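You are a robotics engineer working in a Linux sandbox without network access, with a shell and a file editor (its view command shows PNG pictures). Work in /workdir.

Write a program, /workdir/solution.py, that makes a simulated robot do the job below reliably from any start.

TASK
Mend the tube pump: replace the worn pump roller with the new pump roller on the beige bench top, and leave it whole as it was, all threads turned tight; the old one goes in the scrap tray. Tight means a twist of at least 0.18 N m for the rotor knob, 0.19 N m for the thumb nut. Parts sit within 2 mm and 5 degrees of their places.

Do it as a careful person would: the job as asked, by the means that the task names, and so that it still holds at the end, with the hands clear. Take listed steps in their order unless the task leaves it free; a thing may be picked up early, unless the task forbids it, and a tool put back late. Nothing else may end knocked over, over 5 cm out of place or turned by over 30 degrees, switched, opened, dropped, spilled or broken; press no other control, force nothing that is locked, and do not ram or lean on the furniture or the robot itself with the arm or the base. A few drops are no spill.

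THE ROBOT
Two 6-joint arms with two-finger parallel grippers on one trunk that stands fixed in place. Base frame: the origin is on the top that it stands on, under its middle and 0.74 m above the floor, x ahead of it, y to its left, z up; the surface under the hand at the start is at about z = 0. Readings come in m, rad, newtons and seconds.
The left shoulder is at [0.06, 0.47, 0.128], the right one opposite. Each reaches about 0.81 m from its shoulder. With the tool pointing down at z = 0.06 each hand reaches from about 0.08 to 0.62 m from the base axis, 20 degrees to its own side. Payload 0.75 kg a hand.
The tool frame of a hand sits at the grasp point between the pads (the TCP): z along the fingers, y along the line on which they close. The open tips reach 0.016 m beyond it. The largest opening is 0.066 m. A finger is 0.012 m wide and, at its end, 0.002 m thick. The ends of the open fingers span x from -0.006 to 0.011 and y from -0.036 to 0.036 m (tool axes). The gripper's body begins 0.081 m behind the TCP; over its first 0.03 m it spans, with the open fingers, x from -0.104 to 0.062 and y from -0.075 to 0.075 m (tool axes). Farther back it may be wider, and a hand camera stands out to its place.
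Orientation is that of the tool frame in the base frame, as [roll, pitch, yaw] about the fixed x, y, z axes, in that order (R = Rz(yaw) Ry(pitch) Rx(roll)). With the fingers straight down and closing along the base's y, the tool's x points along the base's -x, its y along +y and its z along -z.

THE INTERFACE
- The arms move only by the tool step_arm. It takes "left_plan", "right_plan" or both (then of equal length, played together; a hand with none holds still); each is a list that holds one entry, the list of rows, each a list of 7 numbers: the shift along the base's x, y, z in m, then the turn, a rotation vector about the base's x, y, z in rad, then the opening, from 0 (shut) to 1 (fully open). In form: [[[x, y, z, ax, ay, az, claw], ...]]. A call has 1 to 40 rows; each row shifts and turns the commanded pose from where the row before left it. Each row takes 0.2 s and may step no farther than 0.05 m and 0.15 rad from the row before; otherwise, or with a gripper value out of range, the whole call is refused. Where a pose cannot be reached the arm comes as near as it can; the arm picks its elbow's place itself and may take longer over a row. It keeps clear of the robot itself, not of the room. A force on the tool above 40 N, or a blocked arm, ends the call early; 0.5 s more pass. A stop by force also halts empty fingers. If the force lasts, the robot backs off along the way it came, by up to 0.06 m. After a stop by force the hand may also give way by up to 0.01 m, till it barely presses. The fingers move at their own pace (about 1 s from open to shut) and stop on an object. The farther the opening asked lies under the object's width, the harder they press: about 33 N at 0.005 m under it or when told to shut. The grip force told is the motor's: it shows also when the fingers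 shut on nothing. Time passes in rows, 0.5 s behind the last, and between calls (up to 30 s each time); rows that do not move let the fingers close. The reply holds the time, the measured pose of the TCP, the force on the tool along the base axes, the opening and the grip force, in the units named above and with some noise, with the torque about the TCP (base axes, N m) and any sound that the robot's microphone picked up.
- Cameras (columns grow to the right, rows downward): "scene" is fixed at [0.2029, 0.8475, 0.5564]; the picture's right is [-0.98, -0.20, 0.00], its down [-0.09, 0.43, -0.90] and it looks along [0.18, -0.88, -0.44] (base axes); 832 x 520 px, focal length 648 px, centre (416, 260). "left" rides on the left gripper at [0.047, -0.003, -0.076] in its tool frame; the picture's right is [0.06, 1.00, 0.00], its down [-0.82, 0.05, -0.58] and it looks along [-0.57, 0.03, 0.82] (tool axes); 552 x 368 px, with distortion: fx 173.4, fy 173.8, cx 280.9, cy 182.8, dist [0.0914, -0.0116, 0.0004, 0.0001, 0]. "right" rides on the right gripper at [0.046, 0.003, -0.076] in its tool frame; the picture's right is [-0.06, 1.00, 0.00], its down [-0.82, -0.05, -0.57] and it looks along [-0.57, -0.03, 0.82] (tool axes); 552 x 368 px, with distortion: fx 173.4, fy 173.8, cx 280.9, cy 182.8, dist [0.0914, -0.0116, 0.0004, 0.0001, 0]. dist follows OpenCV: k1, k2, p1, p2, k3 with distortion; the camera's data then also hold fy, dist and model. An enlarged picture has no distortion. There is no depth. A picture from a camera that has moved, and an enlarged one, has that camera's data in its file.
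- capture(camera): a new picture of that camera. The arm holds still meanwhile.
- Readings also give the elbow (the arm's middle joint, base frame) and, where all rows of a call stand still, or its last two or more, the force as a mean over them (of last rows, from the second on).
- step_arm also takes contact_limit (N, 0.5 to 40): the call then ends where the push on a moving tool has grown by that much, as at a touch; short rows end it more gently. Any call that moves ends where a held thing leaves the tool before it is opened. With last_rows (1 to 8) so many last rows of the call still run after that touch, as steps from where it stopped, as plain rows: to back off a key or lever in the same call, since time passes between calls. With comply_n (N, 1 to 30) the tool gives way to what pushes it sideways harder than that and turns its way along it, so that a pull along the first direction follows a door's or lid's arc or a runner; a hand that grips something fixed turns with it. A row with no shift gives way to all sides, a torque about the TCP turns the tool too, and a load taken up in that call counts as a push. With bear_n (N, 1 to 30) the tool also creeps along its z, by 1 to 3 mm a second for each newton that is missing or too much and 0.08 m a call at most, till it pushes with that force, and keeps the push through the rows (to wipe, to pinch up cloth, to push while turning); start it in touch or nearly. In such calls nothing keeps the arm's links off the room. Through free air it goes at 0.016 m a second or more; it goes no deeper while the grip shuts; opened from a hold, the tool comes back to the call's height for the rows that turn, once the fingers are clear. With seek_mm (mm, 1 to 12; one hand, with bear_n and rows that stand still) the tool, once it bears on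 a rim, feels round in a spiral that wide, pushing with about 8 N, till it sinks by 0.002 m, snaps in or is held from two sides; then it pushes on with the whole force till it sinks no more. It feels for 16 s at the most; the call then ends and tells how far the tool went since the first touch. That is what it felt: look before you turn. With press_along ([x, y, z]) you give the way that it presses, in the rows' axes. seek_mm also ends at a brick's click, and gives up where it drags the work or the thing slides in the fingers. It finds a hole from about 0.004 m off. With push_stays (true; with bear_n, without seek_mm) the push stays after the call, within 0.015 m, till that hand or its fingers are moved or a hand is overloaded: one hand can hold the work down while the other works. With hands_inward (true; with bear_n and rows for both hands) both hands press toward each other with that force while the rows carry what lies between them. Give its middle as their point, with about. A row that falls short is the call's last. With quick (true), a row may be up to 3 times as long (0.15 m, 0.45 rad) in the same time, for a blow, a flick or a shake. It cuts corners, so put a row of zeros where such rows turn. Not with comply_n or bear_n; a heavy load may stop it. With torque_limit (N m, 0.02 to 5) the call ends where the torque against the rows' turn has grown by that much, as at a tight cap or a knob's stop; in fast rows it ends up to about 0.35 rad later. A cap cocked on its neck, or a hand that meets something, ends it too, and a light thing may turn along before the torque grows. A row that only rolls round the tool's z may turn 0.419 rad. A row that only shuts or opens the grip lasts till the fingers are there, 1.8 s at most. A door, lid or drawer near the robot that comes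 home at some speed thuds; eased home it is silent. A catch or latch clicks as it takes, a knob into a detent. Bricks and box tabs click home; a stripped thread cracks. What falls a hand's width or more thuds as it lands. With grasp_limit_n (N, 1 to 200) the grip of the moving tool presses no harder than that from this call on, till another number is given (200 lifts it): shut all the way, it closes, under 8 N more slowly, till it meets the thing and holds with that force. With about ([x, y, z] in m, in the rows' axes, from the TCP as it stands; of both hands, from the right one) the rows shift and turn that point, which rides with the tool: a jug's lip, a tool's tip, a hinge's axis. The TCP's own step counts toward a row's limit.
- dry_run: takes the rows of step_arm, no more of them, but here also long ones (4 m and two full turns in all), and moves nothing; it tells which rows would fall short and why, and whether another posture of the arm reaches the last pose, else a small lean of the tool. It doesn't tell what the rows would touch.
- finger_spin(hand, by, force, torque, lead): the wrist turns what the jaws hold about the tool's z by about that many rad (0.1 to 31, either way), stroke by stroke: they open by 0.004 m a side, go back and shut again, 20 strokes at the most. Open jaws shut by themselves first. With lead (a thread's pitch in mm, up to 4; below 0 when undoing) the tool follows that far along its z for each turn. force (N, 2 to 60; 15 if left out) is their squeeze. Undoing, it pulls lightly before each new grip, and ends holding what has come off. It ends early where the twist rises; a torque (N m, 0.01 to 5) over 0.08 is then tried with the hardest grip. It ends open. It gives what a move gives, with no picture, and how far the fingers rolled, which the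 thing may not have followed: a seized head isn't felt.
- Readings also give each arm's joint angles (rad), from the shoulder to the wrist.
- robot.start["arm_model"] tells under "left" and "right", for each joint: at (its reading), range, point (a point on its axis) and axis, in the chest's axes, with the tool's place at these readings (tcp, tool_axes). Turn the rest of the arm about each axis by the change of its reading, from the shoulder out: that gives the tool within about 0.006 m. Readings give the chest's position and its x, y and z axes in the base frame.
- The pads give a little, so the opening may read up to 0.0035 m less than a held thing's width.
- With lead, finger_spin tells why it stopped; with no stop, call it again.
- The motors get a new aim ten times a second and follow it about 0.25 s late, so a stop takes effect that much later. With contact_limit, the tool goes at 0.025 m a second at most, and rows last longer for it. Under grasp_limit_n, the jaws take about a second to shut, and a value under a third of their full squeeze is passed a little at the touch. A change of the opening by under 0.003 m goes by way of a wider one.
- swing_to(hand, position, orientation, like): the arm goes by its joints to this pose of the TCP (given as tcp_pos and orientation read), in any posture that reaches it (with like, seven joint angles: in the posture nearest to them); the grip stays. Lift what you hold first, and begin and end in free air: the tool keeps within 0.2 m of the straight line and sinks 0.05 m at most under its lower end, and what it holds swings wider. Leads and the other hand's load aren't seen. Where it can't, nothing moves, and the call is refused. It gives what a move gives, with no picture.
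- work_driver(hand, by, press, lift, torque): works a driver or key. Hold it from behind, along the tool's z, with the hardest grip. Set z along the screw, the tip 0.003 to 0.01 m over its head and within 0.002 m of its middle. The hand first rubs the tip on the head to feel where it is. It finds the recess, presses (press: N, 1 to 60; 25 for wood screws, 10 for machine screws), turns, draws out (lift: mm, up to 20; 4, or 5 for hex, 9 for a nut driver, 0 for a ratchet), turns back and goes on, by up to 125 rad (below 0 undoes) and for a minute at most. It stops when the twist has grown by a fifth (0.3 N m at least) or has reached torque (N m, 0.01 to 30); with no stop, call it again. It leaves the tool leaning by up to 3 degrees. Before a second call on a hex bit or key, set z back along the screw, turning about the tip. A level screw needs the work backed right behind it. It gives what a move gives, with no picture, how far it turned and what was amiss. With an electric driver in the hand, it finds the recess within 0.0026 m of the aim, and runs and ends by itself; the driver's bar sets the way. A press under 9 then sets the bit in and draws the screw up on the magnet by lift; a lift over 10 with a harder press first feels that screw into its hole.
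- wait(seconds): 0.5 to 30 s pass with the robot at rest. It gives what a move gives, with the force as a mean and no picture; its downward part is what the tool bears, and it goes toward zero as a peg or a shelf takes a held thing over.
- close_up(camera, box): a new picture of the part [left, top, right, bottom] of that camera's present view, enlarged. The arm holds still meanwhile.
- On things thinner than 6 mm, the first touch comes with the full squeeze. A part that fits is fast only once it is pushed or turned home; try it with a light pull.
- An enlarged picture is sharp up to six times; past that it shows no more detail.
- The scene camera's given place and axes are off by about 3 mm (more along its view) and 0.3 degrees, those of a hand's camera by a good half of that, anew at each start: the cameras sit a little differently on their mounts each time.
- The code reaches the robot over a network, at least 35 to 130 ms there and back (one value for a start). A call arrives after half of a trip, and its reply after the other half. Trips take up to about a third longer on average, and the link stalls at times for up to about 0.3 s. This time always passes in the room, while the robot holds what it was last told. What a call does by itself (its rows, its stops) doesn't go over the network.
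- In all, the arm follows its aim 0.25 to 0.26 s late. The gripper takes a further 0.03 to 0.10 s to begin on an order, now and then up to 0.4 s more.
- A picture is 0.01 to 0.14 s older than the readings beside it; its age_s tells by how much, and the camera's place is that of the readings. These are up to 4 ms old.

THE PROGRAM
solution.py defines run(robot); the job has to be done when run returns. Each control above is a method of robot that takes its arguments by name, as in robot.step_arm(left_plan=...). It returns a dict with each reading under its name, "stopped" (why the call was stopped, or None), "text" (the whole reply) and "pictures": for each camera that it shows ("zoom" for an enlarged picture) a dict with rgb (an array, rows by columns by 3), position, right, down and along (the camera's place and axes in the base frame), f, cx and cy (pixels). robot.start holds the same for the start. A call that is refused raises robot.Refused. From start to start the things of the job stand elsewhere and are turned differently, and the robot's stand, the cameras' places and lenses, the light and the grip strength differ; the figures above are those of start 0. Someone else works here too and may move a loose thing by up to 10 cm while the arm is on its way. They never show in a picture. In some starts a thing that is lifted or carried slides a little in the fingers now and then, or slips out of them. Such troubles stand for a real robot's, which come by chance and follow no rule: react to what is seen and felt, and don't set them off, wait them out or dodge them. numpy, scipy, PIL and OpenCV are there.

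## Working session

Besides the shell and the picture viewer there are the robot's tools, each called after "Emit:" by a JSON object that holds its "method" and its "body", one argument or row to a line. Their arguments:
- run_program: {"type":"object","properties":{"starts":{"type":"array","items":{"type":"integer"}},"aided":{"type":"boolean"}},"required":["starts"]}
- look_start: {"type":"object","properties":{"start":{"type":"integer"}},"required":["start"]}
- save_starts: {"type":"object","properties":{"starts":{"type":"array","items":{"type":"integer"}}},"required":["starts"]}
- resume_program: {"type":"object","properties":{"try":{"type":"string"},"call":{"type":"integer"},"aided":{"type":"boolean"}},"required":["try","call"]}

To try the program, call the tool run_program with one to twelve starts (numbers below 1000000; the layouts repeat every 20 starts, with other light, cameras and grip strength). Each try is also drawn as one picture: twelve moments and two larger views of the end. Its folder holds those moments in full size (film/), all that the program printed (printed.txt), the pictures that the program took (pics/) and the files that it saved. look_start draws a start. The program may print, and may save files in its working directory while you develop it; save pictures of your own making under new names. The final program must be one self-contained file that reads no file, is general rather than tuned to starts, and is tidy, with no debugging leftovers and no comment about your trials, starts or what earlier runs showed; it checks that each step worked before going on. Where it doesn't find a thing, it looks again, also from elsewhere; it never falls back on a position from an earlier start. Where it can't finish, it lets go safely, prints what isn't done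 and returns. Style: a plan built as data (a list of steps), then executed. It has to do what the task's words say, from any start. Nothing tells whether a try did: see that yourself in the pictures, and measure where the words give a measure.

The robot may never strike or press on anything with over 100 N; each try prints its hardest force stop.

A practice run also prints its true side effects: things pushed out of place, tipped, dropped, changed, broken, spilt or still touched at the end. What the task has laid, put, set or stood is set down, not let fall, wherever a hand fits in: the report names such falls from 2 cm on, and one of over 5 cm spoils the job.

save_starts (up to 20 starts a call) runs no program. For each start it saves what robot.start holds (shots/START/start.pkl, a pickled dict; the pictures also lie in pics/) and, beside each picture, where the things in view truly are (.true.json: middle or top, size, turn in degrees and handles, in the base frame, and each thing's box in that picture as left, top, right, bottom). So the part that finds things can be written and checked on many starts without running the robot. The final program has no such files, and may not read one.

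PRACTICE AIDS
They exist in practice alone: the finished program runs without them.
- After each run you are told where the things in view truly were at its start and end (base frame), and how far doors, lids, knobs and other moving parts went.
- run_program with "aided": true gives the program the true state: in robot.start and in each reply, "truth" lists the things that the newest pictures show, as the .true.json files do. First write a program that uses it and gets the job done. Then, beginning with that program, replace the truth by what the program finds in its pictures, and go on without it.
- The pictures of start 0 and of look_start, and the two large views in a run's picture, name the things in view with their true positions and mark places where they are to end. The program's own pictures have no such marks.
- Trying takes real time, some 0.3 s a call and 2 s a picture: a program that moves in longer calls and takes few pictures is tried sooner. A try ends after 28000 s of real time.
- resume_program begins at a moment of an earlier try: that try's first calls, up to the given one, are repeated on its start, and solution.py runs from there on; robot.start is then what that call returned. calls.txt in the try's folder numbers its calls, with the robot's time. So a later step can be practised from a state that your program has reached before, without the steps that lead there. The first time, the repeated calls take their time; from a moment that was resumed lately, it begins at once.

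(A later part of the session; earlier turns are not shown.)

```bash
cd /workdir; cat dev/p5_parts.py; sed -n 1,260p dev/p6_job.py
```

```text
# ---------------------------------------------------------------- the parts

PITCH = 0.001                     # of all three threads
FALLEN = 0.4                      # the tilt from which a part counts as fallen over
FINGERTIPS = (0.003, 0, 0.012)    # the middle of the pads' ends, in the tool's frame
YAWS = np.radians(np.arange(-180, 180, 15))


@dataclass
class Kind:
    """What a sort of part looks like, and how it is gripped and fitted. Heights count from its foot."""
    colour: object
    edges: object
    prisms: list          # the room it takes up: half length, half width, radius of the corners, top
    hold: float           # the height at which it is gripped
    pad: tuple            # the point of the tool that meets it there
    width: float          # its width between the pads
    stroke: float         # how far it goes down its pins or its thread
    threaded: bool = False
    two_ended: bool = False
    period: float = 0.0   # the turn after which it fits again; 0 if it is round
    play: float = 0.011   # how much wider than it the fingers may open on the pump
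    holes: tuple = ()     # holes that tell how it is turned
    capped: bool = False  # whether it is bright and plain on top, with a dark bore only in its foot
    falls: tuple = ()     # how it may lie on the bench when it has fallen over: its tilt and the height of its foot
    steepest: float = np.pi   # the tilt up to which it can be taken up

    @property
    def radius(self):
        return max(np.hypot(x, y) + radius for x, y, radius, _ in self.prisms)

    @property
    def height(self):
        return max(top for *_, top in self.prisms)

    def middle(self, pose):
        return apply(pose, UP * self.height / 2)

    def bounds(self, pose, margin=0.0):
        return apply(pose, drum(self.radius + margin, 0, self.height))

    def grip(self, yaw, lean=0.0):
        """The tool's pose in the part's frame; with a steep lean, the part is taken by the fingertips."""
        hold = self.hold - 0.003 * (abs(lean) > 2)
        return pointing_down(UP * hold, yaw, lean) @ frame(-np.array(self.pad if abs(lean) < FALLEN else FINGERTIPS))

    def rest(self, held):
        """How it is set down from this pose in the hand: on its foot, or else on its side or its head."""
        quarters = int((np.pi - tilt(held) + 0.6) / (np.pi / 2))
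        lying = frame(UP * (0, self.radius, self.height)[quarters], (0, quarters * np.pi / 2, 0))
        return lying @ upright(0, 0, 0, -np.arctan2(held[2, 1], held[2, 0]))

    def guesses(self, view, place, ground, yaw):
        """The poses in which it may stand or lie where the view shows a blob of it."""
        poses = [upright(*place[:2], ground, yaw + turn) for turn in np.unique(np.arange(-4, 5) / 9 * self.period)]
        for angle, lift in self.falls:
            lying = frame(UP * lift, (0, angle, 0))
            lying[0, 3] = -self.middle(lying)[0]
            x, y, _ = view.on_level(view.project(place), self.middle(lying)[2])
            poses += [upright(x, y, ground, turn) @ lying for turn in (YAWS[::2] if angle < np.pi else [0])]
        return poses

    def fit_resting(self, view, guess):
        """A fit of it as it rests on the bench, free to slide and to turn about the vertical."""
        base = upright(*self.middle(guess)[:2])
        lie, turning = inv(base) @ guess, 0.1 if tilt(guess) > FALLEN else 0.05 * bool(self.period)
        fit = Fit([view], lambda _, pose: self.edges(view, pose @ lie), base,
                  [0.004, 0.004, 0.001, 0.005, 0.005, turning], (25, 12, 6, 3, 2))
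        afloat, fit.pose = abs(fit.pose[2, 3]) > 0.0045, self.turned_to_holes(view, fit.pose @ lie)
        if afloat or fit.count < 20 or view.shows(view.project(self.bounds(fit.pose))).mean() < 0.45:
            fit.share = 0.0
        if self.capped and tilt(guess) < FALLEN and self.shows_bore(view, fit.pose):
            fit.share = 0.0
        return fit

    def shows_bore(self, view, pose):
        """Whether its top is seen to be dark in the middle."""
        def brightness(*radii):
            points = np.vstack([ring(radius, self.height, count=12) for radius in radii])
            return sample(view.rgb, view.project(apply(pose, points))).max(-1)

        return brightness(0.001, 0.002, 0.003, 0.004).min() < 0.65 * np.median(brightness(0.006, 0.008, 0.01))

    def search(self, views, points, obstacles, rivals, rng, count=30000):
        """The pose, near one of these points and turned anyhow, in which the views show it; None if they don't.

        It is not sunk into the obstacles, nor where one of its rivals, the parts that look like it, has its middle.
        """
        evidence = [Evidence(view, self.edges, self.colour) for view in views]
        skin = rng.choice(np.vstack(self.edges.bodies), 16)

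        def poses_at(places, turns):
            poses = np.tile(np.eye(4), (len(places), 1, 1))
            poses[:, :3, :3], poses[:, :3, 3] = turns.as_matrix(), places - turns.apply(UP * self.hold)
            return poses

        def score(places, turns, blur):
            poses = poses_at(places, turns)
            depths = depth(skin @ poses[:, :3, :3].swapaxes(1, 2) + poses[:, None, :3, 3], obstacles)
            sunk = np.clip(depths / 0.005 - 1, 0, 1).mean(1)
            middles = places + turns.apply(UP * (self.height / 2 - self.hold))
            taken = np.any(norm(middles[:, None] - rivals, axis=-1) < 0.014, axis=1)
            barred = taken | (poses[:, 2, 2] < np.cos(self.steepest))
            straight = 0.12 * self.capped * poses[:, 2, 2] ** 30
            return np.mean([one.likeness(poses, blur) for one in evidence], axis=0) + straight - sunk - barred

        votes = np.mean([one.vote(points) for one in evidence], axis=0)
        odds = (votes + 0.05) ** 4 * (depth(points, obstacles) < 0.006)
        angles = rng.uniform((0, np.cos(self.steepest), 0), (2 * np.pi, 1, 2 * np.pi), (count, 3))
        angles[:, 1] = np.arccos(angles[:, 1])
        guesses = rng.choice(points, count, p=odds / odds.sum()), Rotation.from_euler("ZYZ", angles)
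        best, place, turn = climb(score, *guesses, 0.004 + self.radius / 8, rng)
        fit = Fit(views, self.edges, poses_at(place[None], turn)[0], [0.003] * 3 + [0.1] * 3, (6, 4, 3, 2))
        if best < 0.5 or fit.share < (0.43 if self.holes else 0.58):
            return None
        if self.capped and abs(fit.pose[2, 2]) > 0.9:
            ways = sorted([fit.pose, fit.pose @ frame(UP * 2 * self.hold, (0, np.pi, 0))], key=tilt)
            return ways[int(sum(self.shows_bore(view, ways[0]) for view in views) > 1)]
        facing_view = max(views, key=lambda view: apply(inv(fit.pose), view.camera[:3, 3])[2])
        return self.turned_to_holes(facing_view, fit.pose)

    def fit_held(self, view, guess):
        """A fit of it in the fingers, where it may have slid, swung or turned; a small change counts as likelier."""
        def merit(fit):
            return fit.share + 0.03 * (fit is fits[0]) - 0.5 * norm(between(guess, fit.pose)[1][:2])

        freedom = [0.003, 0.003, 0.002, 0.03, 0.03, 0.03 * bool(self.period)]
        fits = [Fit([view], self.edges, guess, freedom, (5, 3, 2))]
        if fits[0].share < 0.8:
            pads = view.tool @ frame(self.pad)
            turns = [(0, swing, 0) for swing in (0, -0.1, 0.1, -0.2, 0.2)]
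            turns += [(0, 0, -0.08), (0, 0, 0.08)] * bool(self.period)
            fits += [Fit([view], self.edges, pads @ frame(turn=turn) @ inv(pads) @ guess, freedom, (25, 12, 6, 3, 2))
                     for turn in turns]
        return Fit([view], self.edges, self.turned_to_holes(view, max(fits, key=merit).pose), freedom, (5, 3, 2))

    def turned_to_holes(self, view, pose):
        """The pose, turned about its axis to where the rims of the holes stand out most."""
        def rims(turned, wider):
            points = np.vstack([ring(radius + wider, top, x, y, 24) for radius, top, x, y in self.holes])
            return view.project(apply(turned, points))

        def contrast(turned):
            inner, outer = rims(turned, -0.0007), rims(turned, 0.0007)
            seen = view.shows(inner) & view.shows(outer)
            steps = norm(sample(view.rgb, inner) - sample(view.rgb, outer), axis=1)
            return np.sum(np.minimum(steps, 25) * seen) / (seen.sum() + 8)

        if not self.holes:
            return pose
        return max((pose @ upright(0, 0, 0, turn) for turn in np.linspace(-0.5, 0.5, 121) * self.period), key=contrast)


GUARD_PLATE = np.vstack([drum(0.011, 0, 0.005, 0, x, y) for x in (-0.051, 0.051) for y in (-0.029, 0.029)])
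GUARD_HOLES = [(0.004, 0.005, x, 0) for x in (-0.05, 0.05)]
DISC_HOLES = [(0.0035, 0.005, x, y) for x, y in PINS]
ROLLER_BODY = drum(0.009, 0, 0.022, 0.0005)

NUT = Kind(is_black, Silhouette(dark, drum(0.0065, 0, 0.033, 0.0005), drum(0.01295, 0.032, 0.044, 0.0007)),
           prisms=[(0, 0, 0.013, 0.044)], hold=0.038, pad=(0, 0, 0.006), width=0.0256, stroke=0.007,
           threaded=True, falls=[(1.375, 0.0064), (np.pi, 0.044)])
KNOB = Kind(is_orange, Silhouette(orange, drum(0.0066, 0, 0.009), drum(0.0139, 0.008, 0.02, 0.0005)),
            prisms=[(0, 0, 0.014, 0.02)], hold=0.014, pad=(0, 0, 0.008), width=0.028, stroke=0.007,
            threaded=True, play=0.02, capped=True, falls=[(0.83, 0.0049), (np.pi / 2, 0.014), (np.pi, 0.02)])
GUARD = Kind(is_tinted, Silhouette(hazy, GUARD_PLATE, holes=GUARD_HOLES),
             prisms=[(0.062, 0.04, 0, 0.005), (0, 0, 0.021, 0.034)], hold=0.018, pad=(0.003, 0, 0.009), width=0.042,
             stroke=0.012, period=np.pi, steepest=1.15)
DISC = Kind(is_black, Silhouette(dark, drum(0.027, 0, 0.005, 0.001), holes=DISC_HOLES),
            prisms=[(0, 0, 0.027, 0.005), (0, 0, 0.011, 0.013)], hold=0.0075, pad=(0.003, 0, 0.0135), width=0.022,
            stroke=0.02, period=2 * np.pi / 3, holes=DISC_HOLES, falls=[(np.pi, 0.013)], steepest=1.15)
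DISC_BY_RIM = replace(DISC, hold=0.0055, pad=FINGERTIPS, width=0.054, play=0.012)
ROLLER = Kind(is_white, Silhouette(white, ROLLER_BODY),
              prisms=[(0, 0, 0.009, 0.022)], hold=0.015, pad=FINGERTIPS, width=0.018, stroke=0.027,
              two_ended=True, falls=[(np.pi / 2, 0.009)])
WORN_ROLLER = replace(ROLLER, colour=is_brown, edges=Silhouette(brown, ROLLER_BODY))


@dataclass(eq=False)
class Part:
    """One of the pump's parts, and what is known of it."""
    name: str
    kind: Kind
    seat: np.ndarray          # its pose on the pump
    place: str = "seat"       # seat, bench, astray (lying on or against something), hand, tray or lost
    pose: np.ndarray = None   # its pose off the pump; in the hand, in the tool's frame
    proud: float = 0.0        # how far it stands above its seat
    dropped: bool = False     # whether it has slipped from the fingers

    @property
    def fallen(self):
        return self.place in ("bench", "astray") and tilt(self.pose) > FALLEN

    @property
    def untidy(self):
        return self.fallen or self.place == "astray"


def blobs(view, kind):
    """Points above the bench at which the view shows a patch of a kind's colour and size."""
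    colours = cv2.GaussianBlur(view.rgb, (0, 0), view.focal / 400)
    mask = cv2.morphologyEx(np.uint8(kind.colour(colours) & (view.hidden == 0)), cv2.MORPH_OPEN, np.ones((3, 3)))
    count, labels, stats, middles = cv2.connectedComponentsWithStats(mask)
    places = []
    for label in range(1, count):
        place = view.on_level(middles[label], 0.9 * kind.prisms[0][-1])
        if norm(place - view.camera[:3, 3]) < 0.6:
            size = stats[label, cv2.CC_STAT_AREA] / max(view.cover(kind.bounds(upright(*place[:2]))).sum(), 1)
            if 0.15 < size < 1.5:
                inner, outer = (cv2.dilate((labels == label).astype(np.uint8), np.ones((k, k))) for k in (7, 15))
                around = colours[(outer > inner) & (view.hidden == 0)]
                if np.sum((off_beige(around) < 0.022) | is_red(around)) > 0.45 * len(around):
                    places.append(place)
    return places

# ---------------------------------------------------------------- the job

LOOKOUT = 0.32        # a height above all that stands on the bench
HOME = 0.0028         # a part that rests lower than this above its seat is taken to be on it
TIGHT = 0.33          # the twist to be read, of which the joint's friction takes up to 0.1 N m
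AIMS = [(0, 0), (0, 0), (0.001, 0), (-0.001, 0), (0, 0.001), (0, -0.001)]


class Job:
    """What is known of the bench and the parts, and the steps that change it."""

    def __init__(self, robot):
        readings = dict(robot.start)
        self.arms = [Arm(robot, readings, side) for side in ("right", "left")]
        self.pump = self.tray = self.room = self.holder = None
        self.rounds, self.rng = 0, np.random.default_rng(0)
        front, left, right = (upright(x, y, 0.076) for x, y in PINS)
        self.parts = {part.name: part for part in (
            Part("left nut", NUT, upright(-0.05, 0, 0.112)), Part("right nut", NUT, upright(0.05, 0, 0.112)),
            Part("guard", GUARD, upright(0, 0, 0.107)), Part("knob", KNOB, upright(0, 0, 0.112)),
            Part("disc", DISC, upright(0, 0, 0.099)), Part("worn roller", WORN_ROLLER, front),
            Part("left roller", ROLLER, left), Part("right roller", ROLLER, right),
            Part("new roller", ROLLER, front, "lost", np.eye(4)))}

    # -- looking round

    def look_round(self):
        """Calibrate both arms, find the pump, the tray and the loose parts, and map the bench."""
        self.rounds += 1
        shots = [(arm, shot) for arm in self.arms for shot in self.survey(arm)]
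        found = [(match, fit) for match, fits in (find_pump(arm.develop(shot)) for arm, shot in shots) for fit in fits]
        self.calibrate_at(max(found, key=lambda option: option[0] * option[1].count)[1].pose)
        views = [arm.develop(shot) for arm, shot in shots]
        match, self.tray = max(map(find_tray, views), key=lambda option: option[0])
        if match < 0.5:
            raise Trouble("the scrap tray was not found")
        bare = np.any([bare_bench(view) for view in views], axis=0)
        for part in self.parts.values():
            if part.place not in ("seat", "tray"):
                self.find(part, views)
        self.map_bench(bare)

    def survey(self, arm):
        """Shots of the bench from above; each round takes them from other places."""
        self.make_way_for(arm)
        arm.claw = 1.0
        arm.travel(at_height(arm.pose, LOOKOUT), arm.home)
        if not arm.trued:
            arm.calibrate_mount()
        shots, side = [], (0.24, 0.18, 0.13)[self.rounds % 3]
        for x in (0.38, 0.28, 0.18, 0.08):
            arm.travel(pointing_down((x, arm.sign * side, LOOKOUT)))
            shots.append(arm.shoot())
        arm.calibrate_colours(shots)
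        return shots

    def calibrate_at(self, pump):
        """Look at the pump from close by with both arms, for its place and their joint offsets."""
        looks, pump = [], upright(*pump[:2, 3], 0, heading(pump))
        for arm in self.arms[::-1]:
            self.make_way_for(arm)
            for x, y, z, yaw in ((0.07, -0.04, 0.22, 0), (0.06, -0.03, 0.2, 0.4)):
                tool = pointing_down(apply(pump, (-arm.sign * x, y, z)), heading(pump) + np.pi / 2 + arm.sign * yaw)
                arm.travel(at_height(tool, arm.pose[2, 3]), tool)
                view = arm.look(apply(pump, PLATE), 35)
                looks.append((arm, view, sorted(find_pump(view)[1], key=lambda fit: -fit.pose[:, 0] @ pump[:, 0])))
        way_round = np.argmax(np.sum([[fit.count for fit in fits] for *_, fits in looks], axis=0))
        looks = [(arm, view, fits[way_round]) for arm, view, fits in looks]
        if min(fit.count for *_, fit in looks) < 100:
            raise Trouble("the pump was not found")
        self.pump = calibrate_joints(looks)

    def candidates(self, part, views):
        """Points at which the views show something like the part, those with most sightings first."""
        places = []
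        for view in views:
            view.hide(apply(self.pump, PUMP_HULL), 3)
            places += blobs(view, part.kind)
        taken = [(np.zeros(3), 0.07)] + [(arm.shoulder, 0.12) for arm in self.arms]
        taken += [(other.kind.middle(other.pose), 0.02) for other in self.parts.values()
                  if other.place in ("bench", "tray") and other is not part]
        places = np.reshape([place for place in places if abs(place[1]) < 0.56
                             and all(norm((place - middle)[:2]) > radius for middle, radius in taken)], (-1, 3))
        found = []
        while len(places):
            near = norm(places[:, None] - places, axis=-1) < 0.025
            group = near[np.argmax(near.sum(1) - 10 * norm(places[:, :2] - part.pose[:2, 3], axis=1))]
            found.append(np.median(places[group], axis=0))
            places = places[~group]
        return found

    def find(self, part, views):
        """Look from above at each place where the part may be, then search round them, and last of all try its seat."""
        last, places = part.pose, self.candidates(part, views)[:3]
        known = [last[:3, 3], self.pump[:3, 3]] * bool(last[:2, 3].any())
        for place in places + known[:1]:
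            arm = self.nearest_arm(place)
            way = (place - arm.shoulder)[:2]
            arm.travel(at_height(arm.pose, LOOKOUT), pointing_down((*place[:2] - way / 4, LOOKOUT), bearing(way)))
            guess = upright(*place[:2], self.ground(place), heading(last))
            if self.sight(arm, part, guess, 0.03, 0.7):
                return
        part.place, searched = "lost", []
        for place in known + places[:2]:
            if all(norm((place - other)[:2]) > 0.06 for other in searched):
                searched.append(place)
                if self.search(part, place):
                    return
        if norm(between(last, self.pump @ part.seat)[0][:2]) < 0.06:
            part.place, part.proud = "seat", part.kind.stroke * part.kind.threaded
            _, arm, grip = self.best_grip(part)
            self.hover(arm, self.pose_of(part) @ grip)
            self.is_home(arm, part)

    def nearest_arm(self, place):
        """The arm nearest to a place, with the other out of its way."""
        arm = min(self.arms, key=lambda arm: norm((place - arm.shoulder)[:2]))
        self.make_way_for(arm)
        return arm

    def views_of(self, place):
        """Views of a place from four sides, their cameras set right by the pump where it shows."""
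        views = []
        for yaw in (1.3, 0.45, -0.45, -1.3):
            tool = upright(*place[:2], 0, yaw) @ pointing_down((-0.07, 0, LOOKOUT))
            arm = self.nearest_arm(tool[:3, 3])
            arm.travel(at_height(arm.pose, LOOKOUT), tool)
            view = arm.look(apply(upright(*place[:2]), drum(0.115, 0.02, 0.13)), 0)
            fit = fit_pump(view, self.pump)
            if fit.count > 60:
                view.camera = self.pump @ inv(fit.pose) @ view.camera
            views.append(view)
        return views

    def search(self, part, place):
        """Whether the part is found near a place, lying anyhow and on anything; if so, its pose is noted."""
        kind, steps, heights = part.kind, np.arange(-0.12, 0.12, CELL), np.arange(CELL, 0.19, CELL)
        points = np.stack(np.meshgrid(place[0] + steps, place[1] + steps, heights), -1).reshape(-1, 3)
        rivals = [other.kind.middle(self.pose_of(other)) for other in self.parts.values()
                  if other is not part and other.place != "lost" and other.kind.colour is kind.colour]
        pose = kind.search(self.views_of(place), points, self.obstacles(part), np.reshape(rivals, (-1, 3)), self.rng)
        if pose is not None:
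            part.place, part.pose = "astray", pose
            shift = between(self.pump @ part.seat, pose)[0]
            if kind.threaded and norm(shift[:2]) < 0.004 and shift[2] < kind.stroke + 0.004 and tilt(pose) < 0.2:
                part.place, part.proud = "seat", shift[2]
        return pose is not None

    def sight(self, arm, part, guess, margin, enough=0.55):
        """Whether enough of the part's outline is seen on the bench near a guess; if so, its pose is noted."""
        kind, view = part.kind, arm.look(part.kind.bounds(guess, margin))
        fits = [kind.fit_resting(view, guess)]
        if fits[0].share < 0.85:
            fits += [kind.fit_resting(view, pose) for place in self.candidates(part, [copy.deepcopy(view)])[:2]
                     for pose in kind.guesses(view, place, self.ground(place), heading(guess))]
        fit = max(fits, key=lambda fit: fit.share + 0.05 * (fit is fits[0]) + 0.05 * (tilt(fit.pose) < FALLEN))
        if fit.share > enough:
            part.place, part.pose = "bench", fit.pose
            if kind.holes:
                part.kind = DISC_BY_RIM if part.fallen else DISC
        return fit.share > enough

    def in_tray(self, point):
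        return outside(point, self.tray, TRAY_HALF) < 0

    def ground(self, point):
        return TRAY_FLOOR * self.in_tray(point)

    def map_bench(self, bare):
        """For each cell of the bench, the distance to the nearest thing that is not part of the job."""
        free = cv2.morphologyEx(bare.astype(np.uint8), cv2.MORPH_OPEN, np.ones((3, 3)))
        for pose, half, radius, _ in self.obstacles():
            free |= outside(CELLS, pose, half) < radius + 0.016
        free |= self.in_tray(CELLS)
        clear, covered = (cv2.distanceTransform(mask, cv2.DIST_L2, 5) for mask in (free, 1 - free))
        self.room = CELL * (clear - covered)

    def room_at(self, points):
        return sample(self.room, (points[:, 1::-1] - CELLS[0, 0, ::-1]) / CELL)

    def pose_of(self, part):
        if part.place == "seat":
            return shifted(self.pump @ part.seat, UP * np.clip(part.proud, 0, part.kind.stroke))
        return part.pose

    def obstacles(self, ignore=None):
        """The things of the job as upright prisms: pose, half sides, radius of the corners, top."""
        prisms = [(self.pump @ frame((x, y, 0)), half, radius, top) for x, y, half, radius, top in PUMP_PRISMS]
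        for axis, side in ((0, -1), (0, 1), (1, -1), (1, 1)):
            wall = np.eye(2)[axis] * TRAY_HALF
            prisms.append((self.tray @ upright(*side * wall), TRAY_HALF - wall, 0.002, TRAY_RIM))
        for part in self.parts.values():
            if part is not ignore and part.untidy:
                middle, points = part.kind.middle(part.pose), part.kind.bounds(part.pose)
                prisms.append((frame(middle), (0, 0), norm((points - middle)[:, :2], axis=1).max(), points[:, 2].max()))
            elif part is not ignore and part.place in ("seat", "bench"):
                pose = self.pose_of(part)
                prisms += [(pose, (x, y), radius, pose[2, 3] + top) for x, y, radius, top in part.kind.prisms]
        return prisms

    def refit_pump(self, arm):
        """See where the pump stands, as this arm reckons from its present posture. Returns the view.

        A picture lags behind the readings, so a large change is looked at again when the arm has come to rest.
        """
        for _ in range(2):
            view = arm.look(apply(self.pump, PLATE))
            if self.holder and self.holder[1].kind is not GUARD:
                view.hide(self.holder[1].kind.bounds(view.tool @ self.holder[1].pose))
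            fit = fit_pump(view, self.pump)
            if fit.count < 70:
                raise Trouble("the pump is not where it was")
            change, self.pump = norm(between(self.pump, fit.pose)[0]), fit.pose
            if change < 0.002:
                break
            arm.nudge((0, 0, 0))
        return view

    def refit_held(self, arm, part):
        """See whether the part has moved in the fingers."""
        self.check_grip(arm, part)
        view = arm.look(part.kind.bounds(arm.pose @ part.pose, 0.006))
        fit = part.kind.fit_held(view, view.tool @ part.pose)
        if fit.share > 0.35:
            part.pose = inv(view.tool) @ fit.pose

    def check_grip(self, arm, part):
        if not -0.006 < arm.gap - part.kind.width < 0.002:
            if part.untidy:
                arm.dead_ends.append(arm.pose)
            raise Trouble(f"the {part.name} is not between the fingers")

    def clutter_at(self, arm, part, spot, is_ground):
        """The cells round a spot that don't look like its ground, as seen past the held part."""
        view = arm.look(part.kind.bounds(spot, 0.03))
        view.hide(part.kind.bounds(view.tool @ part.pose, 0.003))
        colours, seen = from_above(view, self.ground(spot[:2, 3]))
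        return CELLS[seen & ~is_ground(colours) & (norm(CELLS - spot[:2, 3], axis=-1) < part.kind.radius + 0.016)]

    def is_home(self, arm, part):
        """Whether the part is seen where it should be on the pump; if it is not seen at all, it counts as lost."""
        view, kind = self.refit_pump(arm), part.kind
        fit = Fit([view], kind.edges, self.pose_of(part), [0.002, 0.002, 0.004, 0.01, 0.01, 0], (8, 5, 3, 2))
        shift = between(self.pose_of(part), fit.pose)[0]
        if fit.share < 0.25:
            part.place, part.pose = "lost", self.pump @ part.seat
        elif norm(shift) > 0.004:
            part.proud += shift[2]
        return fit.share >= 0.25 and norm(shift) <= 0.004

    # -- choosing and going

    def strain(self, arm, tool, part, lift, margin):
        """How awkward a pose of the hand is: near things, leant, or at the end of the arm's reach."""
        stretch = arm.stretch(shifted(tool, UP * lift))
        if stretch > REACH + (0.02 if part.kind.threaded and tool[2, 3] > 0.1 else 0.002) or tool[2, 2] > -0.5:
            return np.inf
        joints = arm.solve(arm.within_reach(tool) if stretch > REACH else tool)
        if joints is None or joints[2] > 2.47 or joints[4] < 0.5 or abs(joints[5]) > FULL_STROKE:
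```

```bash
cd /workdir; sed -n 260,775p dev/p6_job.py
```

```text
        if joints is None or joints[2] > 2.47 or joints[4] < 0.5 or abs(joints[5]) > FULL_STROKE:
            return np.inf
        hand = hand_points(part.kind.width + part.kind.play)
        points, forearm = apply(tool, hand), np.linspace(arm.shoulder, apply(tool, (0, 0, -WRIST)), 30)
        gaps = list(clearances(points, self.obstacles(part)).min(1))
        gaps.append(np.min(np.where(hand[:, 2] > -0.03, 0.01 + 5 * points[:, 2], 2 * points[:, 2] - 0.015)))
        gaps.append(min(norm(points[:, :2], axis=1).min() - 0.05, norm(forearm[:, :2], axis=1).min() - 0.09))
        clash = (min(*gaps, 0) / 0.003) ** 2
        gaps.append(np.min(self.room_at(points) + np.maximum(points[:, 2] - 0.03, 0) / 3))
        crowding = np.sum(np.maximum(1 - np.array(gaps) / margin, 0) ** 2)
        ways = [between(tool, end) for end in arm.dead_ends]
        tried = 2 * sum(norm(shift[:2]) < 0.04 and norm(turn) < 0.5 for shift, turn in ways)
        lean = 6 * min(1 + tool[2, 2], 0.1) + 8 * tool[2, 1] ** 2
        wrist = 3 * max(0.9 - joints[4], 0) ** 2 + 0.01 * joints[5] ** 2
        reach = 0.2 * stretch + 0.6 * (max(stretch - 0.55, 0) / 0.05) ** 2
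        return clash + crowding + tried + lean + wrist + reach

    def strains(self, arm, part, pose, grips):
        """The strain of each grip on the part at this pose. On the pump, the camera is best at the front."""
        tools = [pose @ grip for grip in grips]
        if pose[2, 3] < 0.05:
            return np.array([self.strain(arm, tool, part, 0.01, 0.02) for tool in tools])
        lift = max(part.kind.stroke + 0.005 - (pose[2, 3] - part.seat[2, 3]), 0.005)
        return np.array([self.strain(arm, tool, part, lift, 0.005)
                         + 0.15 * (1 - np.sin(facing(tool) - heading(self.pump))) for tool in tools])

    def best_grip(self, part, goal=None):
        """The strain, the arm and the grip that suit the part where it is and where it is to go."""
        leans = (0,) if part.kind.threaded and not part.untidy else (0, 0.25, -0.25)
        if part.fallen:
            leans = np.outer((1, -1), tilt(part.pose) - np.array([0, 0.3, 0.45, 0.65, 0.71, 0.77, 0.84])).ravel()
        options = []
        for arm in self.arms:
            for lean in leans:
                grips = [part.kind.grip(yaw, lean) for yaw in YAWS]
                strains = self.strains(arm, part, self.pose_of(part), grips)
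                if part.fallen:
                    rest = next(self.free_places(arm, part)) @ part.kind.rest(inv(grips[0]))
                    strains += self.turned_strains(arm, part, rest, grips[0]).min() + 2.5 * tilt(rest)
                elif goal is not None:
                    there = self.strains(arm, part, goal, grips)
                    strains += there if part.kind.period else there.min()
                options.append((strains.min(), arm, grips[strains.argmin()]))
        return min(options, key=lambda option: option[0])

    def turned_strains(self, arm, part, pose, grip):
        """The strain of a grip on the part at this pose, for each of its turns about the vertical."""
        return self.strains(arm, part, pose, [inv(pose) @ swivelled(pose, yaw) @ grip for yaw in YAWS])

    def easiest_turn(self, arm, part, goal):
        """The goal of a held part, turned as suits the hand best, and the strain of that.

        Where it is to lie, there must also be room for the leaning hand that then stands it up.
        """
        strains = self.turned_strains(arm, part, goal, inv(part.pose))
        if tilt(goal) > FALLEN:
            tool = pointing_down(apply(goal, UP * part.kind.hold) + UP * 0.015, bearing(goal[:, 2]), -0.7)
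            strains += np.min([self.turned_strains(one, part, goal, inv(goal) @ tool) for one in self.arms], axis=0)
        return swivelled(goal, YAWS[strains.argmin()]), strains.min()

    def free_places(self, arm, part, shared=False):
        """The best places on free bench near the pump for this arm or, if shared, for both.

        The way from the part's seat had better not lead over other things.
        """
        cells = CELLS[::2, ::2].reshape(-1, 2)
        things = [outside(cells, pose, half) - radius for pose, half, radius, _ in self.obstacles(part)]
        bounds = [outside(cells, self.tray, TRAY_HALF), norm(cells, axis=1) - 0.1, 0.48 - abs(cells[:, 1])]
        room = np.min([self.room_at(cells), *things, *bounds], axis=0)
        out = np.max([norm(cells - one.shoulder[:2], axis=1) for one in (self.arms if shared else [arm])], axis=0)
        way = np.linspace((self.pump @ part.seat)[:2, 3], cells, 12)
        beside = [outside(way, self.tray, TRAY_HALF)]
        beside += [norm(way - other.pose[:2, 3], axis=-1) - other.kind.radius
                   for other in self.parts.values() if other.place == "bench" and other is not part]
        merit = np.minimum(room - part.kind.radius, 0.06) - 0.15 * norm(cells - self.pump[:2, 3], axis=1)
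        merit -= 0.6 * np.clip(part.kind.radius + 0.01 - np.min(beside, axis=(0, 1)), 0, 0.04)
        merit -= np.maximum(out - 0.53, 0) * 5 if shared else 0.3 * np.maximum(abs(out - 0.34) - 0.08, 0)
        for _ in range(8):
            cell = cells[merit.argmax()]
            yield upright(*cell)
            merit[norm(cells - cell, axis=1) < 0.04] = -1

    def parking_spot(self, arm, part, shared):
        """A pose on free bench that the arm can bring the held part to."""
        options = []
        for place in self.free_places(arm, part, shared):
            options.append(self.easiest_turn(arm, part, place @ part.kind.rest(part.pose)))
            if options[-1][1] < 1.5:
                break
        spot, strain = min(options, key=lambda option: option[1])
        if strain > 8:
            raise Trouble(f"there is no room for the {part.name}")
        return spot

    def make_way_for(self, arm):
        for other in self.arms:
            if other is not arm and norm(between(other.pose, other.home)[0]) > 0.04:
                other.travel(at_height(other.pose, LOOKOUT), other.home)

    def hover(self, arm, tool):
        """Go up, across and to rest above a pose, with the fingers and their load clear of the pump."""
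        self.make_way_for(arm)
        here, hang = arm.pose, 0.016
        if self.holder:
            load = self.holder[1].kind.bounds(self.holder[1].pose)
            hang = max(hang, *(-np.min(load @ pose[2, :3]) for pose in (here, tool)))
        level = max(top for *_, top in self.obstacles()) + hang + 0.02
        leaning = max(here[2, 2], tool[2, 2]) > -0.9
        room = self.room_at(np.linspace(here[:3, 3], tool[:3, 3], 20)).min() - 0.12 * leaning
        crossing = np.clip(0.28 - 3 * room, level, LOOKOUT)
        arm.travel(at_height(here, max(crossing, here[2, 3])), at_height(tool, crossing), at_height(tool, level))
        arm.anchor()

    # -- handling

    def descend(self, arm, part, tool, height, pace=0.03):
        """Go to this height above a grip; where the part is not in its usual place, ready to stop at a touch."""
        arm.travel(shifted(tool, UP * height), pace=pace, **({"contact_limit": 18} if part.untidy else {}))

    def close_in(self, arm, part, grip):
        """Go to just above a stray part, and correct its pose by what is seen of it from there."""
        self.descend(arm, part, part.pose @ grip, part.kind.height - part.kind.hold + 0.03)
        fit = part.kind.fit_resting(arm.look(part.kind.bounds(part.pose, 0.012)), part.pose)
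        if fit.share > 0.4 and norm(between(part.pose, fit.pose)[0]) < 0.008:
            part.pose = fit.pose

    def home_in(self, arm, part, grip):
        """Sight a loose part, then again from just above it, until it is seen to stay where it is.

        The leaning hand that comes for a fallen part sees it only from close by.
        """
        for attempt in range(int(part.fallen), 5):
            before = part.pose
            if attempt:
                self.descend(arm, part, before @ grip, part.kind.height - part.kind.hold + 0.03)
            if not self.sight(arm, part, before, 0.012):
                break
            shift, turn = between(before, part.pose)
            if norm(shift) > 0.02 or norm(turn) > FALLEN:
                raise Moved()
            if attempt and norm(shift) < 0.003:
                return
        arm.dead_ends.append(part.pose @ grip)
        raise Trouble(f"the {part.name} is not where it was")

    def true_up(self, arm, part):
        """Correct the camera's place on the hand, so that a seated part is seen to stand still as the wrist rolls."""
        turns, places = [], []
        for wound in (-2.1, 0, 2.1):
            arm.roll_to(wound)
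            turns.append(self.refit_pump(arm).tool[:2, :2])
            places.append(apply(self.pose_of(part), UP * part.kind.hold)[:2])
        turns, places = np.vstack(turns - np.mean(turns, 0)), np.ravel(places - np.mean(places, 0))
        error = np.linalg.lstsq(turns, places, rcond=None)[0]
        if norm(error) < 0.004:
            arm.mount, arm.trued = shifted(arm.mount, (*-error, 0)), True

    def approach(self, part, goal=None):
        """Bring the open fingers round the part. Returns the arm and the pose at which it grips."""
        kind, on_pump = part.kind, part.place == "seat"
        strain, arm, grip = self.best_grip(part, goal) if part.place != "lost" else (np.inf, None, None)
        if strain > 20:
            raise Trouble(f"the {part.name} was not found within reach")
        self.make_way_for(arm)
        arm.claw = min(1.0, (kind.width + (0.02 if part.place == "bench" else kind.play)) / WIDEST)
        self.hover(arm, self.pose_of(part) @ grip)
        if on_pump and kind.threaded and not arm.trued:
            self.true_up(arm, part)
            arm.travel(at_height(self.pose_of(part) @ grip, arm.pose[2, 3]))
        if on_pump:
            self.refit_pump(arm)
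        elif part.place == "astray":
            self.close_in(arm, part, grip)
        else:
            self.home_in(arm, part, grip)
        tool, above = self.pose_of(part) @ grip, kind.height - kind.hold + 0.02 - kind.pad[2]
        self.descend(arm, part, tool, above)
        arm.settle(shifted(tool, UP * above), kind.pad, 0.002, 0.005)
        self.descend(arm, part, tool, 0.003, pace=0.01)
        return arm, tool

    def close_on(self, arm, part, force):
        arm.set_gap(0, grasp_limit_n=force)
        self.check_grip(arm, part)

    def centre(self, arm, part, slack, slack_z):
        """Bring the open fingers back to the middle of a threaded part."""
        pose = self.pose_of(part)
        tool = pose @ part.kind.grip(facing(inv(pose) @ arm.pose))
        miss = between(arm.pose, tool)[0]
        if norm(miss[:2]) < 0.012:
            miss = arm.settle(tool, part.kind.pad, slack, slack_z, tries=9)
        if norm(miss[:2]) > slack + 0.002 or abs(miss[2]) > 2 * slack_z:
            raise Trouble(f"the hand has strayed from the {part.name}")

    def regrip(self, arm, part, wound, force):
        """Let go of a threaded part, see whether the pump has moved, wind the wrist and take hold again."""
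        if arm.gap < part.kind.width + part.kind.play / 2:
            arm.set_gap(part.kind.width + part.kind.play)
        self.refit_pump(arm)
        self.centre(arm, part, 0.002, 0.006)
        arm.roll_to(wound)
        self.centre(arm, part, 0.0009, 0.004)
        self.close_on(arm, part, force)

    def turn(self, arm, part, angle, **options):
        """Turn the gripped part on its thread. False if that was cut short."""
        start = arm.wound
        through = arm.roll(angle, rise=-angle * PITCH / (2 * np.pi), **options)
        part.proud -= (arm.wound - start) * PITCH / (2 * np.pi)
        return through

    def comes_up(self, arm):
        """Whether a light pull lifts what the hand holds; if not, the pull is taken back."""
        start, pulled = arm.pose[2, 3], 0.0
        while pulled < 0.024 and arm.force[2] > -6:
            arm.nudge(UP * 0.002)
            pulled += 0.002
            if arm.pose[2, 3] > start + 0.003:
                return True
        arm.nudge(-UP * min(pulled, 0.006))
        return False

    def unscrew(self, arm, part):
        """Turn the part off its thread stroke by stroke; a light pull tells when it is free."""
        for _ in range(12):
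            self.regrip(arm, part, FULL_STROKE, 11 if part.proud > PITCH / 2 else 25)
            self.turn(arm, part, -FULL_STROKE - arm.wound)
            held = inv(arm.pose) @ self.pose_of(part)
            if part.proud > part.kind.stroke - 2 * PITCH and self.comes_up(arm):
                return held
        raise Trouble(f"the {part.name} does not come off")

    def pick(self, part, goal=None):
        """Take the part from its seat or from the bench. Returns the arm that holds it."""
        arm, tool = self.approach(part, goal)
        if part.place == "seat" and part.kind.threaded:
            held = self.unscrew(arm, part)
            self.close_on(arm, part, 25)
        else:
            arm.settle(tool, part.kind.pad, slack_z=0.0022, slack_yaw=0.02)
            self.close_on(arm, part, 25)
            held = inv(arm.pose) @ self.pose_of(part)
            if part.place == "astray" and not self.comes_up(arm):
                raise Trouble(f"the {part.name} is caught")
        part.place, part.pose = "hand", shifted(held, (0, -apply(held, (0, 0, part.kind.hold))[1], 0))
        self.holder = (arm, part)
        arm.travel(shifted(arm.pose, UP * (part.kind.stroke + 0.014)), pace=0.006)
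        self.refit_held(arm, part)
        return arm

    def stand_up(self, part):
        """Take a fallen or stray part, and set it down on the bench on its foot, or at least nearer to upright."""
        if part.kind.two_ended:
            lying, strain = part.pose, self.best_grip(part)[0]
            part.pose = lying @ frame(UP * part.kind.height, (0, np.pi, 0))
            if self.best_grip(part)[0] > strain:
                part.pose = lying
        self.park(self.pick(part), part)

    def fetch(self, part, goal):
        """Pick the part, upright, for a goal; where one arm can't do both, by way of a spot that both arms reach."""
        for _ in range(9):
            with contextlib.suppress(Moved):
                if part.untidy:
                    self.stand_up(part)
                elif part.place != "lost" and self.best_grip(part, goal)[0] > 12:
                    self.park(self.pick(part), part, shared=True)
                else:
                    return self.pick(part, goal)
        raise Trouble(f"the {part.name} does not stay on its foot")

    def lower(self, arm, part, goal, entry=np.inf):
        """Step down until the held part rests, steering it while above `entry`. Returns its height above the goal."""
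        foot, owed, free = part.pose[:3, 3], 0.0, 1.0
        for _ in range(40):
            self.check_grip(arm, part)
            now = arm.pose @ part.pose
            height = now[2, 3] - goal[2, 3]
            if arm.force[2] > free + 4.5 and owed > 0.001 or owed > 0.018 or height < -0.008:
                break
            if owed < 0.001:
                free = np.clip(arm.force[2], 1.0, free + 1)
            step = 0.004 if 0.008 < height < entry - 0.003 else 0.002
            if height < entry:
                arm.nudge(-UP * step)
            else:
                arm.nudge(*arm.correction_step(shifted(goal, UP * (height - step)) @ inv(part.pose), foot))
            owed = max(0.0, owed + step + (arm.pose @ part.pose)[2, 3] - now[2, 3])
        return height

    def let_go(self, arm, part, place):
        self.holder = None
        part.place, part.pose = place, arm.pose @ part.pose
        part.proud *= part.kind.threaded
        if arm.force[2] > 4:
            arm.nudge(UP * 0.004)
        arm.set_gap(part.kind.width + (part.kind.play if place == "seat" else 0.02))
        self.withdraw(arm, part)

    def withdraw(self, arm, part):
        arm.travel(shifted(arm.pose, UP * (part.kind.height - part.kind.hold + 0.04)), pace=0.01)

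    def tip_over(self, arm, part):
        """Lead a part that stands on its rim over toward its foot, as it swivels between the pads."""
        hinge = np.cross((arm.pose @ part.pose)[:3, 2], UP)
        hinge /= norm(hinge)
        middle = part.kind.middle(arm.pose @ part.pose)
        rim = frame(middle - UP * part.kind.radius)
        arc = [apply(rim @ frame(turn=hinge * angle), UP * part.kind.radius) for angle in np.linspace(0, 1.1, 12)]
        arm.set_gap(0, grasp_limit_n=8)
        arm.play([row for step in np.diff(arc, axis=0) for row in arm.rows(step, -0.025 * hinge)])
        return upright(*(middle + np.cross(hinge, UP) * part.kind.radius)[:2])

    def set_down(self, arm, part, spot):
        """Lower the held part until it rests at a spot, let go, and see that it stands there."""
        arm.travel(shifted(spot, UP * 0.04) @ inv(part.pose))
        self.refit_held(arm, part)
        above = shifted(spot, UP * 0.01) @ inv(part.pose)
        arm.travel(above, pace=0.012)
        arm.settle(above, part.pose[:3, 3], 0.002, 0.005)
        self.lower(arm, part, spot)
        shift, turn = between(spot, arm.pose @ part.pose)
        rest = shifted(swivelled(spot, turn[2]), shift * (1, 1, 0))
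        if part.kind is DISC_BY_RIM and abs(spot[2, 2]) < 0.5:
            rest = self.tip_over(arm, part)
        self.let_go(arm, part, "bench")
        if not self.sight(arm, part, rest, 0.012):
            part.place = "lost"
            raise Trouble(f"the {part.name} does not stand where it was set down")

    def park(self, arm, part, shared=False):
        """Set the held part down on the bench, at a spot that is seen to be free."""
        for _ in range(4):
            spot = self.parking_spot(arm, part, shared)
            self.hover(arm, spot @ inv(part.pose))
            clutter = self.clutter_at(arm, part, spot, is_beige)
            if len(clutter) < 8:
                return self.set_down(arm, part, spot)
            self.room = np.minimum(self.room, norm(CELLS - clutter.mean(0), axis=-1) - 0.02).astype(np.float32)
        raise Trouble(f"there is no free spot for the {part.name}")

    def touch_down(self, arm, part, goal):
        """Lower the held part on to its pins, anew if it lands off its mark. Returns its height above the goal."""
        stroke = part.kind.stroke
        for attempt in range(3):
            arm.settle(shifted(goal, UP * (stroke + 0.005)) @ inv(part.pose), part.pose[:3, 3], 0.0004, 0.003, 0.015)
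            height = self.lower(arm, part, goal, stroke)
            if attempt == 2 or height < stroke - 0.003 or norm(between(arm.pose @ part.pose, goal)[0][:2]) < 0.0013:
                break
            arm.rise(0.007)
        if not part.kind.threaded and HOME < height < stroke - 0.003:
            arm.rock()
            height = self.lower(arm, part, goal)
        return height

    def insert(self, arm, part):
        """Put the held part on its pins, or turn it on to its thread; after a miss, aim a little aside."""
        kind = part.kind
        seat = part.seat if kind.period else inv(self.pump) @ self.easiest_turn(arm, part, self.pump @ part.seat)[0]
        self.hover(arm, self.pump @ seat @ inv(part.pose))
        for aim in AIMS:
            if kind.threaded:
                arm.roll_to(-FULL_STROKE)
                seat = part.seat @ upright(0, 0, 0, heading(inv(self.pump) @ arm.pose @ part.pose))
            self.refit_pump(arm)
            self.refit_held(arm, part)
            above = shifted(self.pump @ seat, UP * (kind.stroke + 0.012))
            arm.settle(above @ inv(part.pose), part.pose[:3, 3], 0.002, 0.005)
            self.refit_pump(arm)
            self.refit_held(arm, part)
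            if kind.threaded and (np.pi - tilt(part.pose) > 0.12 or norm(part.pose[:2, 3]) > 0.004):
                raise Trouble(f"the {part.name} sits askew in the fingers")
            height = self.touch_down(arm, part, self.pump @ upright(*aim) @ seat)
            if kind.threaded:
                part.proud = kind.stroke
                self.close_on(arm, part, 11)
                self.turn(arm, part, FULL_STROKE - arm.wound)
                if not self.comes_up(arm):
                    return
            elif height < HOME:
                return
            arm.rise(kind.stroke + 0.018 - height)
        raise Trouble(f"the {part.name} does not go on")

    def nip_up(self, arm, part):
        """Turn a part that has met its seat on in small steps. False if the twist does not come."""
        self.regrip(arm, part, 0.0, 33)
        twists = [0.0, 0.0]
        for _ in range(24):
            self.turn(arm, part, 0.05)
            twists.append(arm.twist)
            if np.mean(twists[-3:]) > TIGHT:
                return True
        return False

    def free_hands(self):
        """After a trouble: let go of what is fast, and set down what is still held."""
        if self.holder:
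            arm, part = self.holder
            if arm.gap < part.kind.width - 0.006:
                self.holder, part.place, part.dropped = None, "lost", True
                part.pose = upright(*arm.pose[:2, 3], 0, heading(arm.pose @ part.pose))
            elif self.comes_up(arm):
                self.park(arm, part)
            else:
                self.let_go(arm, part, "seat")
        for arm in self.arms:
            if arm.claw == 0:
                arm.set_gap(max(arm.gap + 0.013, 0.029))
            arm.travel(at_height(arm.pose, LOOKOUT), pace=0.015)

    # -- the steps of the plan

    def take_off(self, name):
        """Take a part off the pump and set it down on the bench."""
        part = self.parts[name]
        if part.place != "bench":
            self.park(self.pick(part), part)

    def scrap(self, name):
        """Set a part down in the scrap tray."""
        part, floor = self.parts[name], shifted(self.tray, UP * TRAY_FLOOR)
        if part.dropped or part.place != "bench" or not self.in_tray(part.pose[:2, 3]):
            part.dropped = False
            arm = self.fetch(part, floor)
            spot = self.easiest_turn(arm, part, floor)[0]
            self.hover(arm, spot @ inv(part.pose))
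            if len(self.clutter_at(arm, part, spot, is_red)) > 12:
                raise Trouble("the scrap tray is not where it was")
            self.set_down(arm, part, spot)
        part.place = "tray"

    def put_on(self, name):
        """Put a part on its seat; a threaded one only so far that its thread holds."""
        part = self.parts[name]
        arm = self.fetch(part, self.pump @ part.seat)
        self.insert(arm, part)
        self.let_go(arm, part, "seat")
        if not self.is_home(arm, part):
            raise Trouble(f"the {part.name} is not in its place")

    def tighten(self, name):
        """Turn a part down its thread until it is tight, and see that it sits on its seat."""
        part = self.parts[name]
        if part.place != "seat":
            self.put_on(name)
        arm, _ = self.approach(part)
        for _ in range(12):
            self.regrip(arm, part, -FULL_STROKE, 11)
            pace = 0.41 if part.proud > 2.2 * PITCH else 0.2
            seated = not self.turn(arm, part, FULL_STROKE - arm.wound, pace=pace, torque_limit=0.09)
            if seated and self.nip_up(arm, part):
                arm.set_gap(part.kind.width + part.kind.play)
                self.withdraw(arm, part)
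                part.proud = 0.0
                if self.is_home(arm, part):
                    return
                break
        raise Trouble(f"the {part.name} does not get tight on its seat")

    def stand_clear(self):
        """Take both hands up and away from the work."""
        for arm in self.arms:
            arm.travel(at_height(arm.pose, LOOKOUT), arm.home)


# ---------------------------------------------------------------- the plan

PLAN = [
    ("look_round",),
    ("take_off", "left nut"),
    ("take_off", "right nut"),
    ("take_off", "guard"),
    ("take_off", "knob"),
    ("take_off", "disc"),
    ("scrap", "worn roller"),
    ("put_on", "new roller"),
    ("put_on", "disc"),
    ("put_on", "knob"),
    ("tighten", "knob"),
    ("put_on", "guard"),
    ("put_on", "left nut"),
    ("tighten", "left nut"),
    ("put_on", "right nut"),
    ("tighten", "right nut"),
    ("stand_clear",),
]
TRIES = 6


def succeeds(robot, *actions):
    """Carry out these actions; False, with a word on why, at the first that does not work."""
    try:
        for action, *arguments in actions:
            action(*arguments)
    except (Trouble, robot.Refused, ValueError, cv2.error) as trouble:
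        print(f"Trouble: {trouble}")
        return False
    return True


def execute(robot, job, plan):
    """Carry out each step; after a trouble, free the hands, look round anew and try the step again."""
    for index, (verb, *names) in enumerate(plan):
        step = (getattr(job, verb), *names)
        again = [(job.free_hands,), step] if verb == "look_round" else [(job.free_hands,), (job.look_round,), step]
        if not (succeeds(robot, step) or any(succeeds(robot, *again) for _ in range(TRIES - 1))):
            succeeds(robot, (job.free_hands,), (job.stand_clear,))
            print("Not done:", "; ".join(" ".join(left).replace("_", " ") for left in plan[index:]))
            return
    print("The pump is mended.")


def run(robot):
    execute(robot, Job(robot), PLAN)
```

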